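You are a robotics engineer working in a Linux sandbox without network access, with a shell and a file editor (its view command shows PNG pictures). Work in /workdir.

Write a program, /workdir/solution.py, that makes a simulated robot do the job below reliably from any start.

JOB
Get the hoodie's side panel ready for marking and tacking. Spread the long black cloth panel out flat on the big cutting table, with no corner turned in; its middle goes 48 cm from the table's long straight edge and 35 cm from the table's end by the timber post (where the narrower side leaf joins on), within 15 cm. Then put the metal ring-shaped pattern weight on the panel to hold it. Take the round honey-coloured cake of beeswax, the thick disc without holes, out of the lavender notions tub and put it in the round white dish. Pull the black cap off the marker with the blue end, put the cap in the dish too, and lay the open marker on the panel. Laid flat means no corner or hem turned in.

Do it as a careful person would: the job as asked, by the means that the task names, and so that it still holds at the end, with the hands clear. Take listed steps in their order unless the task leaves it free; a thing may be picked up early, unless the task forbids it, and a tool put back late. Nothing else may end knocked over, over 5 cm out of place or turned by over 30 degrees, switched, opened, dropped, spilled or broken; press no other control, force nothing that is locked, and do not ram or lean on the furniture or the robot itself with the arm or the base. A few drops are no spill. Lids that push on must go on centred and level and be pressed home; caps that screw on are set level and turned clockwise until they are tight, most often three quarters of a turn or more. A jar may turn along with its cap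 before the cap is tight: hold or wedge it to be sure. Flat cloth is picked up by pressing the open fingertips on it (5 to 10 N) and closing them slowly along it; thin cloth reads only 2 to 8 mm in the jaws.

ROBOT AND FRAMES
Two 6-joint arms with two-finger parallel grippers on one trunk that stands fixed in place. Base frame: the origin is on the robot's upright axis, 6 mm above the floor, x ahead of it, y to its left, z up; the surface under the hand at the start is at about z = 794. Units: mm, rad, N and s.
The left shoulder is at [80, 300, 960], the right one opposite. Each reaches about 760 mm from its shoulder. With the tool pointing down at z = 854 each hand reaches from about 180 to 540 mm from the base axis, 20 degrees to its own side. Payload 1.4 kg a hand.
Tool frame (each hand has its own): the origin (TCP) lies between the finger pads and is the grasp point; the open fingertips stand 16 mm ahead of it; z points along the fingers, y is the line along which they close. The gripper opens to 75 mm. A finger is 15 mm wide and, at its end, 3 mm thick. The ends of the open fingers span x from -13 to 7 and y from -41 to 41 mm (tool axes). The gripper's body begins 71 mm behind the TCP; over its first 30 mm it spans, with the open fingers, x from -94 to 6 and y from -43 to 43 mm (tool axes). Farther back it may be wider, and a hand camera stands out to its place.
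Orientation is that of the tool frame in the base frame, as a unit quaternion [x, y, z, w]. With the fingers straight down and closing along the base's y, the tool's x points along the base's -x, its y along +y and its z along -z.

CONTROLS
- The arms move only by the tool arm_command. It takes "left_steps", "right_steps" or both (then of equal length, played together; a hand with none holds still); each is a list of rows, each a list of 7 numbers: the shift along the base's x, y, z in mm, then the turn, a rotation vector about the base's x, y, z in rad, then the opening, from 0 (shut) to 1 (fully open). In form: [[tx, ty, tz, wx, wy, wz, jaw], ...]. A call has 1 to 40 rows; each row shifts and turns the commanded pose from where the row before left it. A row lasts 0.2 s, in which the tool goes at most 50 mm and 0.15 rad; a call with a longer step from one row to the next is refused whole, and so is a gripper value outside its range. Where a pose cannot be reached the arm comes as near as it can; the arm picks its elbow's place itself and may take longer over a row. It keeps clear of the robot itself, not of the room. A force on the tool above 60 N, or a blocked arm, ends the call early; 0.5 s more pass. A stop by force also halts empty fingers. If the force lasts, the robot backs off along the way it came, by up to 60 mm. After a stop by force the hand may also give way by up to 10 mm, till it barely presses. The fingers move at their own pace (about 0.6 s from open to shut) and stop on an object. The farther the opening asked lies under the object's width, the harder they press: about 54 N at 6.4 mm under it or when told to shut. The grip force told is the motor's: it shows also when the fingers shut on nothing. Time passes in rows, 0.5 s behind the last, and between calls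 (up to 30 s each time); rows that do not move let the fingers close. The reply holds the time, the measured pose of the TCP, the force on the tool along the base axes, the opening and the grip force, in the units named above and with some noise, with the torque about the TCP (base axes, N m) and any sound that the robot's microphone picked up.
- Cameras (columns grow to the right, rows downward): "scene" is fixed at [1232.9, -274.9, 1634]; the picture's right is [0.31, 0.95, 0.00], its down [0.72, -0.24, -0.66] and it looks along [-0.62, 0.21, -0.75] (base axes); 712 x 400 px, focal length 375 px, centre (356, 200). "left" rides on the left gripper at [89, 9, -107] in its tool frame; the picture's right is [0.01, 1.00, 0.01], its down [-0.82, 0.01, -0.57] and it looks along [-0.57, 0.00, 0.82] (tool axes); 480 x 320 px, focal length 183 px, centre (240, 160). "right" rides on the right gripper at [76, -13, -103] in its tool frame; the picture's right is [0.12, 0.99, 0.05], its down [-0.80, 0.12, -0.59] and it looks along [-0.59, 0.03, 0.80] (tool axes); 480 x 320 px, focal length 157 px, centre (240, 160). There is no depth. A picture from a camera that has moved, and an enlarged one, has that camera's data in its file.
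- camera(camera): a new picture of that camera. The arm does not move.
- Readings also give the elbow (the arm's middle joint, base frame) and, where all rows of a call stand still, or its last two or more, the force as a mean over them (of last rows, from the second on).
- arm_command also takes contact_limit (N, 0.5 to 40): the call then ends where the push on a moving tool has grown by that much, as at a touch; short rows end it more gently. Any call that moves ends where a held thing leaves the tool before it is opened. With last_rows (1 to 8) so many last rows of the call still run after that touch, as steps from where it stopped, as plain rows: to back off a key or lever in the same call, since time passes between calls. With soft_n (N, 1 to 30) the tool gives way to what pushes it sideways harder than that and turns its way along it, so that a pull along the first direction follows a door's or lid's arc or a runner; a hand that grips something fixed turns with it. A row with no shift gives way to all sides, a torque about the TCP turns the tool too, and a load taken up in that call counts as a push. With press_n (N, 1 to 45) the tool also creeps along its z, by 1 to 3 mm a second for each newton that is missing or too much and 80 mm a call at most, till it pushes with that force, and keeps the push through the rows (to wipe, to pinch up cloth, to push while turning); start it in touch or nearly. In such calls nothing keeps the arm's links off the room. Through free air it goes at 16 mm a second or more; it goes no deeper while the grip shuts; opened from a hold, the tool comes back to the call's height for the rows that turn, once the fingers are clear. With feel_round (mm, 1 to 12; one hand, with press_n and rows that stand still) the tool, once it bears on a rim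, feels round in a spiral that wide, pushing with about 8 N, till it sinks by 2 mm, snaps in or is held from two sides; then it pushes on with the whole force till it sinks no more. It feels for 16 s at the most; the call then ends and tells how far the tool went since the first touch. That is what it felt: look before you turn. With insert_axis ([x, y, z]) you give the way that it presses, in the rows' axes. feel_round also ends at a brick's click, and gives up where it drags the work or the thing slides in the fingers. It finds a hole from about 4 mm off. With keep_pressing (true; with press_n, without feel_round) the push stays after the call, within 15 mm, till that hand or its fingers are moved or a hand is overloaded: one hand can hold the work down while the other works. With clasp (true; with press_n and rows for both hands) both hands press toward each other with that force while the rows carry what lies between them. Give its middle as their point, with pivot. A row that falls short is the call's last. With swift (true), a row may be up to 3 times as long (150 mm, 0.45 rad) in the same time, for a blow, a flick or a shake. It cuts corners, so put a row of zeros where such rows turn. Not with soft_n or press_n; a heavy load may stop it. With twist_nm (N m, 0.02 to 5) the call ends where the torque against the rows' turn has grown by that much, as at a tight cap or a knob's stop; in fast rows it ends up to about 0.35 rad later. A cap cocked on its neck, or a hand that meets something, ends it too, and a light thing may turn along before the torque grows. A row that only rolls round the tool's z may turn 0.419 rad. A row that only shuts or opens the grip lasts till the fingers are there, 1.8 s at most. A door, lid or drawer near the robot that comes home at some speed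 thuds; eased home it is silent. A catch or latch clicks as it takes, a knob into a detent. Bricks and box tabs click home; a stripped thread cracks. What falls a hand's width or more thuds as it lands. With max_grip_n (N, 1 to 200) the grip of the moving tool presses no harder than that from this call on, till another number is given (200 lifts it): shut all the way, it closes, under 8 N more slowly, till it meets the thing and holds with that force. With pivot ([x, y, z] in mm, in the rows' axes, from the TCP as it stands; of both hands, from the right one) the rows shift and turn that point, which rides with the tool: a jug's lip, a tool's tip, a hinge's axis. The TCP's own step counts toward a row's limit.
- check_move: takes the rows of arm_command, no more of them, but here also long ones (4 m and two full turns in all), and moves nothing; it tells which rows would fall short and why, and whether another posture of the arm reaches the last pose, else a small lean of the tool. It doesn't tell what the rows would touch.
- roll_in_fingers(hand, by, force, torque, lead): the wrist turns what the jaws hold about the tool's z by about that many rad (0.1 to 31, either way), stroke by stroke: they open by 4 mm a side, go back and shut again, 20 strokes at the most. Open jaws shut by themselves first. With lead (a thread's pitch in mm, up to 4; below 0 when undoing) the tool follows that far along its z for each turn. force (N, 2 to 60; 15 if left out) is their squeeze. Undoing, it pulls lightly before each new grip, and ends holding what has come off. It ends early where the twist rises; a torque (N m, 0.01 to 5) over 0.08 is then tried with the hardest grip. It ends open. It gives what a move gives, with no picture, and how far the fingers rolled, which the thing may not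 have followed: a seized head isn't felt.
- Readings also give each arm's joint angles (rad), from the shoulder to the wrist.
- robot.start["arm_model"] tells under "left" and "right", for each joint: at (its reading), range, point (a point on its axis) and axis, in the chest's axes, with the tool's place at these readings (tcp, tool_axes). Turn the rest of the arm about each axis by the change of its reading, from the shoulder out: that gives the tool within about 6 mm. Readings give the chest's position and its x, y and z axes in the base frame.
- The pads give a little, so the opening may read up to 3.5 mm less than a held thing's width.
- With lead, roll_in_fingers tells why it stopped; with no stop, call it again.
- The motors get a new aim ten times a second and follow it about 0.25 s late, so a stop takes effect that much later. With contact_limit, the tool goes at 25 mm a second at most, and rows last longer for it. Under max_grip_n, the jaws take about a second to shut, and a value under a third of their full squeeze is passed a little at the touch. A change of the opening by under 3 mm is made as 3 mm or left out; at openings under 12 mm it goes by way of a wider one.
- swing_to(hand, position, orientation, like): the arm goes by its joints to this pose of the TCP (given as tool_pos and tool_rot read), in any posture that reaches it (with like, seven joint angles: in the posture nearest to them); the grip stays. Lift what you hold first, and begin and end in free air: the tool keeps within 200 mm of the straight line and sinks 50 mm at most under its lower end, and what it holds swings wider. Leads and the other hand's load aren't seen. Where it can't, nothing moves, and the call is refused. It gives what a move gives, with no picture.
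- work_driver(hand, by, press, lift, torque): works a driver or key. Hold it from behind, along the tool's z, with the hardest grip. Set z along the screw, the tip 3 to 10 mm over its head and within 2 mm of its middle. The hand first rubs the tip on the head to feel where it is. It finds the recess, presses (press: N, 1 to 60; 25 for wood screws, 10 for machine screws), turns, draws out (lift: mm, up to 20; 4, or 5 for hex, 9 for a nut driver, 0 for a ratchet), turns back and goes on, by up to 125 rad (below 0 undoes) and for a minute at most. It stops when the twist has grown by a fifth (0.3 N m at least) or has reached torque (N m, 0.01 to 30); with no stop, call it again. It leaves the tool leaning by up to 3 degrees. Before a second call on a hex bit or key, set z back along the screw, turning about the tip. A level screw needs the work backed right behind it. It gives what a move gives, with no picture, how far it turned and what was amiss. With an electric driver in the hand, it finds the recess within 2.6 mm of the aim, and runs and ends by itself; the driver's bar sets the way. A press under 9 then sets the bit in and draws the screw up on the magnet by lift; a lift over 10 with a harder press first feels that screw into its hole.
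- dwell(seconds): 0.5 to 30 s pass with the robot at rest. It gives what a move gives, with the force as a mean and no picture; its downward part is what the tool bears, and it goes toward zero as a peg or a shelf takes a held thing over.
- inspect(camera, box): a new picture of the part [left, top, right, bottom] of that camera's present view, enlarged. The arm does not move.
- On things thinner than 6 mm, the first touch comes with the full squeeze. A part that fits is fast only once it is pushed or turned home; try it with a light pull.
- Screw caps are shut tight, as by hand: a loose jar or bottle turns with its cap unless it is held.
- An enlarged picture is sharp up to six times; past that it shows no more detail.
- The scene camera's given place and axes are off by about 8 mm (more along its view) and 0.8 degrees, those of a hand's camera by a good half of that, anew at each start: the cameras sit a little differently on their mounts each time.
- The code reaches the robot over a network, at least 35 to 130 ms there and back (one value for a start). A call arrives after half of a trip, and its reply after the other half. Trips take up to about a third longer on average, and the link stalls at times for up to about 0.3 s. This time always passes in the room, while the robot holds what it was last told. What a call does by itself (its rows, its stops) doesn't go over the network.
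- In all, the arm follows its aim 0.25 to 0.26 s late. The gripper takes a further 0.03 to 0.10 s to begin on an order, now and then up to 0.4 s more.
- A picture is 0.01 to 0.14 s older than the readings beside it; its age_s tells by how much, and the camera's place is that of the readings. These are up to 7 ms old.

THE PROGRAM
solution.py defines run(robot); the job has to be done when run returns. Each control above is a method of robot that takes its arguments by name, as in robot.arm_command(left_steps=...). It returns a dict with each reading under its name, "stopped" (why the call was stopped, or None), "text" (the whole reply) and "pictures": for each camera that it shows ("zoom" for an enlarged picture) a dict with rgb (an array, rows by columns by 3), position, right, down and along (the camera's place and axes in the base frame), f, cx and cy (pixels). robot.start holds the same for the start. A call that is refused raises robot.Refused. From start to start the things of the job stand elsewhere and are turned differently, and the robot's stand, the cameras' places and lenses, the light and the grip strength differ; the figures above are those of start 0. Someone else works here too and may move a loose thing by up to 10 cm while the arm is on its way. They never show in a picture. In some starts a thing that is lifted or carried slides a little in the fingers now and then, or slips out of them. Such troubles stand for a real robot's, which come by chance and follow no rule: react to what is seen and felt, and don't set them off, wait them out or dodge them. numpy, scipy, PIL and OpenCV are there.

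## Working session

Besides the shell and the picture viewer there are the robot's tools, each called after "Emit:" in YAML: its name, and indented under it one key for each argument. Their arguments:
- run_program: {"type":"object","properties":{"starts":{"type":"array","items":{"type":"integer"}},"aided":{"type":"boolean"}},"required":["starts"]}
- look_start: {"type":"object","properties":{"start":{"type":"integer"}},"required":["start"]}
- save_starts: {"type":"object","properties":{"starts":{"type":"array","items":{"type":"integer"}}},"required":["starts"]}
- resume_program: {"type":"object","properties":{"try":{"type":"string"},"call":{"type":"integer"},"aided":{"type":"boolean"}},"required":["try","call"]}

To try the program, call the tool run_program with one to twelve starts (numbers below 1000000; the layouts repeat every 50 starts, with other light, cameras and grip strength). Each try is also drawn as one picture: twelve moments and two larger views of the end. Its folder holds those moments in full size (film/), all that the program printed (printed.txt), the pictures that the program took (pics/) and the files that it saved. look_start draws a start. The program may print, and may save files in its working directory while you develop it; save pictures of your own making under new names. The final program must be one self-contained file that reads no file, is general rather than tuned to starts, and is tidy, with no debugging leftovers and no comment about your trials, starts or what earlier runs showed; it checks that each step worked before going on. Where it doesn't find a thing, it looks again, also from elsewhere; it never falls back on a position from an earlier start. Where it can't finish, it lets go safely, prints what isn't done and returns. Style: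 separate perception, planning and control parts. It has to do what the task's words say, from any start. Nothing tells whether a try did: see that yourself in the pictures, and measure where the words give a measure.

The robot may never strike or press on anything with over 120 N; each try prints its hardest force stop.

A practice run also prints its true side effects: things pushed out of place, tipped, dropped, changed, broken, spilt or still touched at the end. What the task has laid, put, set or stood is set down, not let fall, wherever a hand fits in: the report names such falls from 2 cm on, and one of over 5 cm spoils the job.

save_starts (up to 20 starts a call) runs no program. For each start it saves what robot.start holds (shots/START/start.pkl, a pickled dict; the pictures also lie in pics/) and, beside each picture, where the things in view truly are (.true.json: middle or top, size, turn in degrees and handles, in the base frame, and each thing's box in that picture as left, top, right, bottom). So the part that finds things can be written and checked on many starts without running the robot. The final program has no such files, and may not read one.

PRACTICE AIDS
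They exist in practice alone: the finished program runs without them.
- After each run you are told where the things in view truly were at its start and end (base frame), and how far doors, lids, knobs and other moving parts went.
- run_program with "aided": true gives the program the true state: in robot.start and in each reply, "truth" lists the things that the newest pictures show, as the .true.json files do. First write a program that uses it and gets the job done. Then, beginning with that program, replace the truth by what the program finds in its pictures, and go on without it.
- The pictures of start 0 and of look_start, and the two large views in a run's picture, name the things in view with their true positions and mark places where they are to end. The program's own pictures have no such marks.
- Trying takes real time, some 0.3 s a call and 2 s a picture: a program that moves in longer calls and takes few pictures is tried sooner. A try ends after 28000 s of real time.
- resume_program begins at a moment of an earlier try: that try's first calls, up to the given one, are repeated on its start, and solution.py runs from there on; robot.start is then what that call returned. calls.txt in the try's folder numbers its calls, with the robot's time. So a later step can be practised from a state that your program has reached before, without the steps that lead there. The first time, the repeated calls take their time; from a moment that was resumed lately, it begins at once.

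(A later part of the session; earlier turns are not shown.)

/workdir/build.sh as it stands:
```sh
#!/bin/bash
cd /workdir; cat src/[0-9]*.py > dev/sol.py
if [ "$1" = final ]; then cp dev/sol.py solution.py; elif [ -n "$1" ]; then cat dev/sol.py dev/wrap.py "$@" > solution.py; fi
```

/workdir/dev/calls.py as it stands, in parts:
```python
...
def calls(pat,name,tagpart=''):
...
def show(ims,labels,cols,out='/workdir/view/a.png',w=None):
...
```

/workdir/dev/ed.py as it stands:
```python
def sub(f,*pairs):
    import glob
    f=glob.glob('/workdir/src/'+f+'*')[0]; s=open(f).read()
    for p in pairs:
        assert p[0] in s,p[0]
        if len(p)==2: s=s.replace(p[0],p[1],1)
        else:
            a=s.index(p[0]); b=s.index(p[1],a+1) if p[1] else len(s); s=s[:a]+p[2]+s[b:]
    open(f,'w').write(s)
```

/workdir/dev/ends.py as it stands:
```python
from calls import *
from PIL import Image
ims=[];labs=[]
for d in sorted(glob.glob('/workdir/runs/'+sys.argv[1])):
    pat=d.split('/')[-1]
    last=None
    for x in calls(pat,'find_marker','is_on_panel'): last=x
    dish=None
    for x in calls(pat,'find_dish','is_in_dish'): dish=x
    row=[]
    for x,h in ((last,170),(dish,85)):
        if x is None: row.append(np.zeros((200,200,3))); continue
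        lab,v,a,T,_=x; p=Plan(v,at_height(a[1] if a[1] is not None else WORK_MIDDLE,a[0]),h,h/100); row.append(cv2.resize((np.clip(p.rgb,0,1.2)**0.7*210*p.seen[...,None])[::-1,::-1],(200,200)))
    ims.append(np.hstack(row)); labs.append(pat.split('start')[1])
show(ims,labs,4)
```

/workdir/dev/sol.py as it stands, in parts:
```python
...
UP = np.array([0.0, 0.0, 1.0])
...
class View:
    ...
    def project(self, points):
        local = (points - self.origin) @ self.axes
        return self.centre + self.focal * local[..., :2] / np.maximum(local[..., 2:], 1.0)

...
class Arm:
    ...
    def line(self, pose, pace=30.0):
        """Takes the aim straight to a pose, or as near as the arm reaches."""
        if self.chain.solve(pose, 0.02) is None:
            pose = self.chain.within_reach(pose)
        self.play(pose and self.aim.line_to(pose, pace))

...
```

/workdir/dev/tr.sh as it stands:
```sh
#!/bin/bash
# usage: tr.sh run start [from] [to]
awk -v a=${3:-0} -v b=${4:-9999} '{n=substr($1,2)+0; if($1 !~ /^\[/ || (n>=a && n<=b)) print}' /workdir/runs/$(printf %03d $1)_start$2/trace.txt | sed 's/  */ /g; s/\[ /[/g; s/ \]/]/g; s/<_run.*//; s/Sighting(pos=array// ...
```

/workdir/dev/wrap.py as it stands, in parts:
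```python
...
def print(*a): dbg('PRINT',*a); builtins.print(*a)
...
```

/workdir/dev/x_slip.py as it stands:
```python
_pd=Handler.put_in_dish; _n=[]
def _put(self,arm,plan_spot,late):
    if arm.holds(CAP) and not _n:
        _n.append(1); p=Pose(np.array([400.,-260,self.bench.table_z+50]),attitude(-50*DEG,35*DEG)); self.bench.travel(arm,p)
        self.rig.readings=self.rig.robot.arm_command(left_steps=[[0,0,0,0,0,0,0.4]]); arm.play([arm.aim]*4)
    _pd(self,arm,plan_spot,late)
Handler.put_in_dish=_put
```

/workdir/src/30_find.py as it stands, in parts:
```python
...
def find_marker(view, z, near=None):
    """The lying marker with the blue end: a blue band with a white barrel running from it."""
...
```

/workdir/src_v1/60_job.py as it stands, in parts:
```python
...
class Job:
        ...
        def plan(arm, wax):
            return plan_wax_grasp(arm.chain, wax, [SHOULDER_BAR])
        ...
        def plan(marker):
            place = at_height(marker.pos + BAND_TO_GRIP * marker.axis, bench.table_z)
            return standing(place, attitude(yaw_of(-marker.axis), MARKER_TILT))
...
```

Emit:
run_program:
  starts: [168,170,171]
  aided: true

```text
start 168: the program ran to its end; ended at 405 s after 292 calls; force stops 0; side effects: none; picture: runs/031_start168/film.png
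truly, at the start (base frame, mm): black side panel middle [505.0, -454.0, 809.0], its own corners [[343.0, -377.0, 808.0], [330.0, -488.0, 808.0], [665.0, -524.0, 808.0], [678.0, -412.0, 808.0]], 100% lying open; left end of the cutting table top [770.0, -234.0, 807.0], turned -95.0 degrees; pattern weight middle [518.0, -249.0, 811.0], turned 87.0 degrees; cake of beeswax middle [507.0, 50.0, 819.0], turned -87.0 degrees; sorting dish top [491.0, -108.0, 814.0], turned -79.0 degrees; fabric marker middle [371.0, -319.0, 815.0], turned -103.0 degrees; spool of thread middle [431.0, 243.0, 836.0], turned -102.0 degrees; marker cap middle [318.0, -305.0, 815.0], turned -103.0 degrees; spool of thread middle [481.0, 241.0, 836.0], turned -102.0 degrees; spool of thread middle [502.0, 276.0, 836.0], turned -102.0 degrees; thread cone middle [442.0, 186.0, 856.0], turned -102.0 degrees; spare button middle [382.0, 177.0, 813.0], turned -102.0 degrees; thread cone middle [544.0, 236.0, 856.0], turned -102.0 degrees; thimble middle [410.0, 144.0, 821.0], turned -102.0 degrees; spool of thread middle [562.0, 281.0, 836.0], turned -102.0 degrees; spare button middle [380.0, 143.0, 812.0], turned -72.0 degrees
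truly, at the end (base frame, mm): black side panel middle [671.0, -249.0, 809.0], its own corners [[521.0, -346.0, 809.0], [609.0, -416.0, 808.0], [814.0, -148.0, 808.0], [725.0, -79.0, 808.0]], 100% lying open; left end of the cutting table top [770.0, -234.0, 807.0], turned -95.0 degrees; pattern weight middle [692.0, -212.0, 814.0], turned 87.0 degrees; cake of beeswax middle [505.0, -113.0, 822.0], turned -81.0 degrees; sorting dish top [493.0, -112.0, 814.0], turned -81.0 degrees; fabric marker middle [638.0, -284.0, 817.0], turned -9.0 degrees; spool of thread middle [434.0, 246.0, 836.0], turned -101.0 degrees; spool of thread middle [504.0, 280.0, 836.0], turned -101.0 degrees; spool of thread middle [484.0, 244.0, 836.0], turned -101.0 degrees; thread cone middle [445.0, 190.0, 856.0], turned -101.0 degrees; spool of thread middle [564.0, 285.0, 836.0], turned -101.0 degrees; thread cone middle [547.0, 240.0, 856.0], turned -101.0 degrees; card of bias binding middle [509.0, 174.0, 816.0], turned -93.0 degrees
putting the cap in the dish: the cap slipped out of the fingers

start 170: the program ran to its end; ended at 814 s after 712 calls; force stops 0; side effects: marker blue lies mostly off the cloth; picture: runs/031_start170/film.png
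truly, at the start (base frame, mm): black side panel middle [457.0, -395.0, 808.0], its own corners [[298.0, -313.0, 808.0], [281.0, -424.0, 808.0], [615.0, -470.0, 808.0], [632.0, -360.0, 808.0]], 100% lying open; left end of the cutting table top [729.0, -184.0, 806.0], turned -96.0 degrees; pattern weight middle [440.0, -233.0, 810.0], turned 163.0 degrees; cake of beeswax middle [494.0, 88.0, 818.0], turned 49.0 degrees; sorting dish top [458.0, -53.0, 813.0], turned -106.0 degrees; fabric marker middle [308.0, -254.0, 814.0], turned -105.0 degrees; spool of thread middle [415.0, 279.0, 835.0], turned -101.0 degrees; thread cone middle [427.0, 223.0, 855.0], turned -101.0 degrees; spool of thread middle [465.0, 278.0, 835.0], turned -101.0 degrees; spool of thread middle [485.0, 314.0, 835.0], turned -101.0 degrees; spare button middle [366.0, 212.0, 812.0], turned -101.0 degrees; thimble middle [396.0, 180.0, 820.0], turned -101.0 degrees; thread cone middle [528.0, 275.0, 855.0], turned -101.0 degrees; spare button middle [365.0, 179.0, 811.0], turned -71.0 degrees; card of bias binding middle [491.0, 207.0, 815.0], turned -93.0 degrees; spool of thread middle [545.0, 319.0, 835.0], turned -101.0 degrees
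truly, at the end (base frame, mm): black side panel middle [627.0, -201.0, 808.0], its own corners [[478.0, -300.0, 808.0], [566.0, -369.0, 808.0], [770.0, -100.0, 808.0], [682.0, -31.0, 808.0]], 100% lying open; left end of the cutting table top [729.0, -184.0, 806.0], turned -96.0 degrees; pattern weight middle [647.0, -181.0, 813.0], turned 163.0 degrees; cake of beeswax middle [469.0, -58.0, 821.0], turned 72.0 degrees; sorting dish top [456.0, -57.0, 813.0], turned -107.0 degrees; fabric marker middle [371.0, -392.0, 814.0], turned 63.0 degrees; spool of thread middle [419.0, 282.0, 835.0], turned -101.0 degrees; spool of thread middle [488.0, 317.0, 835.0], turned -101.0 degrees; spool of thread middle [468.0, 281.0, 835.0], turned -101.0 degrees; thread cone middle [430.0, 226.0, 855.0], turned -101.0 degrees; spare button middle [370.0, 215.0, 812.0], turned -101.0 degrees; spool of thread middle [548.0, 323.0, 835.0], turned -101.0 degrees; spare button middle [369.0, 181.0, 811.0], turned -71.0 degrees; thread cone middle [532.0, 278.0, 855.0], turned -101.0 degrees; card of bias binding middle [495.0, 210.0, 815.0], turned -93.0 degrees; ribbed plastic tag middle [429.0, 136.0, 812.0], turned -126.0 degrees
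putting the cap in the dish: the cap slipped out of the fingers
laying the marker on the panel: the marker cannot be brought to hand
laying the marker on the panel: the marker cannot be brought to hand
laying the marker on the panel: the marker cannot be brought to hand
laying the marker on the panel: the marker cannot be brought to hand
laying the marker on the panel: the marker cannot be brought to hand
Not done: laying the marker on the panel

start 171: the program ran to its end; ended at 402 s after 284 calls; force stops 0; side effects: none; picture: runs/031_start171/film.png
truly, at the start (base frame, mm): black side panel middle [531.0, -367.0, 808.0], its own corners [[359.0, -315.0, 808.0], [363.0, -427.0, 808.0], [700.0, -413.0, 808.0], [696.0, -301.0, 808.0]], 100% lying open; left end of the cutting table top [760.0, -111.0, 806.0], turned -86.0 degrees; pattern weight middle [353.0, -99.0, 810.0], turned 14.0 degrees; cake of beeswax middle [480.0, 119.0, 818.0], turned -19.0 degrees; sorting dish top [456.0, -35.0, 813.0], turned -79.0 degrees; fabric marker middle [377.0, -251.0, 814.0], turned -88.0 degrees; spool of thread middle [397.0, 292.0, 835.0], turned -84.0 degrees; spool of thread middle [406.0, 332.0, 835.0], turned -84.0 degrees; thread cone middle [459.0, 308.0, 855.0], turned -84.0 degrees; spool of thread middle [349.0, 279.0, 835.0], turned -84.0 degrees; thread cone middle [376.0, 229.0, 855.0], turned -84.0 degrees; spool of thread middle [462.0, 355.0, 835.0], turned -84.0 degrees; card of bias binding middle [442.0, 233.0, 816.0], turned -76.0 degrees; marker cap middle [322.0, -252.0, 814.0], turned -88.0 degrees; notions tub middle [482.0, 228.0, 832.0], turned -84.0 degrees; thimble middle [359.0, 179.0, 821.0], turned -84.0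 degrees
truly, at the end (base frame, mm): black side panel middle [668.0, -107.0, 808.0], its own corners [[500.0, -168.0, 808.0], [570.0, -255.0, 808.0], [831.0, -44.0, 808.0], [762.0, 45.0, 808.0]], 100% lying open; left end of the cutting table top [760.0, -111.0, 806.0], turned -86.0 degrees; pattern weight middle [648.0, -127.0, 813.0], turned -2.0 degrees; cake of beeswax middle [467.0, -35.0, 821.0], turned -9.0 degrees; sorting dish top [454.0, -35.0, 813.0], turned -79.0 degrees; fabric marker middle [596.0, -174.0, 816.0], turned 2.0 degrees; spool of thread middle [407.0, 333.0, 835.0], turned -84.0 degrees; spool of thread middle [350.0, 280.0, 835.0], turned -84.0 degrees; spool of thread middle [398.0, 293.0, 835.0], turned -84.0 degrees; spool of thread middle [463.0, 356.0, 835.0], turned -84.0 degrees; thread cone middle [460.0, 308.0, 855.0], turned -84.0 degrees; thread cone middle [377.0, 229.0, 855.0], turned -84.0 degrees; reel of ribbon middle [521.0, 342.0, 817.0], turned -84.0 degrees; card of bias binding middle [443.0, 233.0, 816.0], turned -76.0 degrees; thimble middle [361.0, 179.0, 821.0], turned -84.0 degrees; notions tub middle [483.0, 228.0, 832.0], turned -84.0 degrees
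truly, parts that move: top left chest drawer slides from 0 (shut) to 323 (open) mm: 0 at the start, 0 to 0 on the way, 0 at the end
putting the cap in the dish: the cap slipped out of the fingers
```

```bash
cd /workdir/dev; python3 sum.py 31 | sed 's/| rim[^|]*//'; python3 ends.py '031*'
```

```text
168 miss 100/ 124 124 95 96 | calNone 1 | held .86 | pull 25 | dish [7, 152, 19, 14, 19] | None wax | heard pop | 197:cap33@travel/move_cap
170 miss 103/ 101 101 101 100 | calNone 0 | held .92 | pull 25 | dish [10, 248, 19, 13, 19] | None wax | heard pop | 118:beeswax25@line/take 175:cap75@travel/move_cap 176:cap21@_put/attempt 177:cap21@_put/move_cap
171 miss 92/ 125 125 92 91 | calNone 0 | held .78 | pull 14 | dish [7, 239, 21, 12, 21] | None  | heard pop | 135:beeswax25@line/take 188:cap71@travel/move_cap 189:cap21@_put/attempt
```

View /workdir/view/a.png

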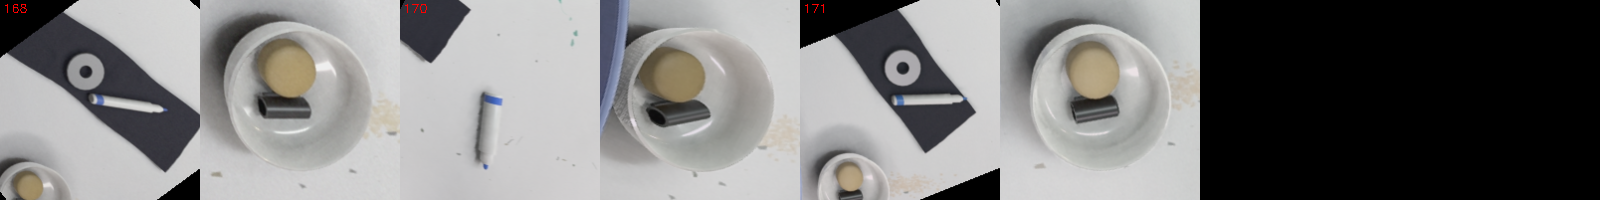

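```bash
cd /workdir/dev; W=150 ./tr.sh 31 170 230 330 | grep "find_marker\|PRINT\|grip<\|open_to<" | sed 's/lag \[[^]]*\] \[[^]]*\]//; s/, up=None//' | head -24; cat > t_x.py <<'EOF'
from calls import *
ims=[];labs=[]
for lab,v,a,T,_ in calls('031*170','find_marker'):
    if int(lab.split(':')[1])>225 and len(ims)<6:
        s=find_marker(v,*a); im=v.rgb.copy()
        if s: 
            cv2.circle(im,tuple(v.project(s.pos).astype(int).tolist()),18,(255,0,0),1)
            cv2.line(im,tuple(v.project(s.pos).astype(int).tolist()),tuple(v.project(s.pos+110*s.axis).astype(int).tolist()),(255,0,0),1)
        ims.append(im);labs.append(lab)
show(ims,labs,3,w=400)
EOF
python3 t_x.py
```

```text
[231] find_marker ([425.1, -374.7, 821.]), axis=array([-1., 0., 0.]))
[233] find_marker ([424. , -374.3, 821.]), axis=array([-1., -0., 0.]))
[242] t=334 r n=4 [366.5 -378.3 826.6]  o 13.8 grip<take<take_with_any<fetch<lay_marker<attempt
[253] t=344 r n=1 [367.5 -396.6 826.9]  o 23.5 open_to<set_down<put_aside<fetch<lay_marker<attemp
[257] find_marker ([312.1, -380.7, 821.8]), axis=array([1., 0., 0.]))
[258] find_marker ([312.1, -380.7, 821.8]), axis=array([1., -0., 0.]))
[260] find_marker ([426.3, -406.9, 821.8]), axis=array([-1. , 0.1, 0.]))
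[262] find_marker ([424.1, -409.1, 821.8]), axis=array([-1. , 0.1, 0.]))
[264] find_marker ([423.2, -408.2, 821.8]), axis=array([-1. , 0.1, 0.]))
[273] t=365 r n=4 [365.5 -404.4 826.8]  o 13.8 grip<take<take_with_any<fetch<lay_marker<attempt
[284] t=376 r n=1 [368. -398.9 827.8]  o 23.6 open_to<set_down<put_aside<fetch<lay_marker<attemp
[288] find_marker ([320.3, -363.5, 821.7]), axis=array([0.9, -0.4, 0.]))
[289] find_marker ([320.4, -363.4, 821.7]), axis=array([0.9, -0.3, 0.]))
[291] find_marker ([424.1, -428.7, 821.7]), axis=array([-0.9, 0.4, 0.]))
[293] find_marker ([422.5, -430.8, 821.7]), axis=array([-0.9, 0.4, 0.]))
[295] find_marker ([420.5, -429.7, 821.7]), axis=array([-0.9, 0.4, 0.]))
[304] t=398 r n=4 [369.2 -405.8 827.2]  o 13.8 grip<take<take_with_any<fetch<lay_marker<attempt
[315] t=408 r n=1 [368.3 -397.2 826.9]  o 23.5 open_to<set_down<put_aside<fetch<lay_marker<attemp
[318] PRINT laying the marker on the panel: the marker cannot be brought to hand
[320] find_marker ([316. , -362.2, 821.3]), axis=array([0.9, -0.4, 0.]))
[322] find_marker ([316. , -362.2, 821.3]), axis=array([0.9, -0.4, 0.]))
[323] find_marker ([316. , -362.2, 821.3]), axis=array([0.9, -0.4, 0.]))
[325] find_marker ([419.8, -428.9, 821.3]), axis=array([-0.9, 0.4, 0.]))
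[327] find_marker ([417.4, -430.4, 821.3]), axis=array([-0.9, 0.5, 0.]))
```

View /workdir/view/a.png

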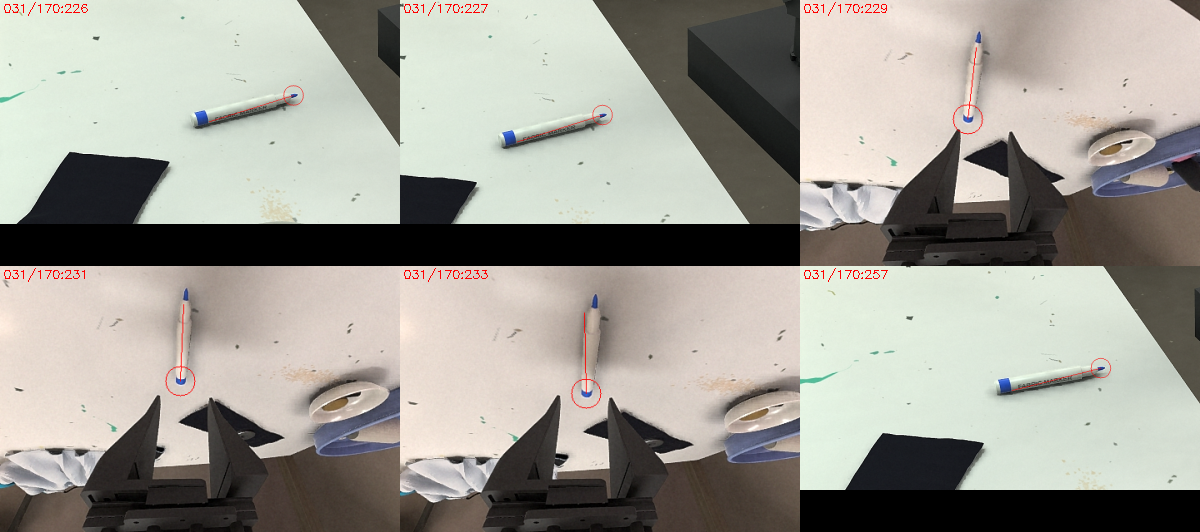

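```bash
cd /workdir; cp dev/sol.py dev/sol_old.py; python3 - <<'EOF'
import sys; sys.path.insert(0,'dev')
from ed import sub
sub('30',("""        score = (sides + 0.7 * np.maximum(cap - beside, 0)) * (white > 0.85)
""","""        breadth = 3.5 * np.std(plan.points[blob] @ np.cross(UP, axes).T, axis=0)
        score = (sides + 0.7 * np.maximum(cap - beside, 0)) * (white > 0.85)
        score *= np.minimum(breadth / 12, 1) ** 2     # the tip is blue too, but narrow
"""))
EOF
./build.sh dev/x_slip.py; cd dev; cat > t_x.py <<'EOF'
from calls import *
import sol_old; sol_old.dbg=lambda *a:None
n=0;bad=[[],[]]
for lab,v,a,T,(tag,r) in calls(sys.argv[1],'find_marker'):
    if '170:' in lab and int(lab.split(':')[1])>330: continue
    n+=1; t=T.get('fabric marker')
    for k,m in enumerate((sol_old,sol)):
        s=m.find_marker(v,*a)
        if s is None: bad[k].append(lab+' none')
        elif s.axis[0]>0.3 and s.axis[1]>-0.7 or s.axis[1]>0.7: bad[k].append(lab+' flip')
print(n,*bad,sep='\n')
EOF
python3 t_x.py '02[3-7]*' > /tmp/a.txt & (python3 t_x.py '02[89]*'; python3 t_x.py '03*'); wait; cat /tmp/a.txt
```

```text
108
['029/162:296 flip', '029/162:298 flip']
['029/162:296 flip', '029/162:298 flip']
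74
['030/169:211 flip', '031/170:226 flip', '031/170:227 flip', '031/170:257 flip', '031/170:258 flip', '031/170:288 flip', '031/170:289 flip', '031/170:320 flip', '031/170:322 flip', '031/170:323 flip']
[]
173
[]
[]
```

```bash
cd /workdir/dev; cat > t_x.py <<'EOF'
from calls import *
ims=[];labs=[]
for lab,v,a,T,(tag,r) in calls('029*162','find_marker'):
    if int(lab.split(':')[1]) in (296,298):
        s=find_marker(v,*a); im=v.rgb.copy(); print(tag,s,T['fabric marker'])
        cv2.circle(im,tuple(v.project(s.pos).astype(int).tolist()),18,(255,0,0),1)
        cv2.line(im,tuple(v.project(s.pos).astype(int).tolist()),tuple(v.project(s.pos+110*s.axis).astype(int).tolist()),(255,0,0),1)
        ims.append(im);labs.append(lab)
show(ims,labs,2,w=400)
EOF
python3 t_x.py
```

```text
hand_view<close_in<take<fetch<lay_marker<attempt Sighting(pos=array([ 416.5, -419.3,  807. ]), axis=array([-0.7,  0.8,  0. ]), up=None) {'name': 'fabric marker', 'centre': [372.0, -379.0, 802.0], 'size': [15.0, 15.0, 127.0], 'yaw': -134.0, 'tilt': 90, 'foot_top_z': [793.0, 812.0]}
hand_view<close_in<take<fetch<lay_marker<attempt Sighting(pos=array([ 415.3, -418.9,  807. ]), axis=array([-0.6,  0.8,  0. ]), up=None) {'name': 'fabric marker', 'centre': [372.0, -379.0, 802.0], 'size': [15.0, 15.0, 127.0], 'yaw': -134.0, 'tilt': 90, 'foot_top_z': [793.0, 812.0]}
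```

View /workdir/view/a.png

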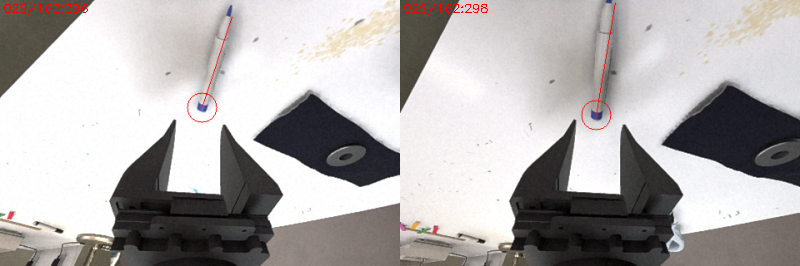

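```bash
cd /workdir; rm -rf src_v3; cp -r src src_v3; ./build.sh dev/none.py
```

```text
(no output)
```

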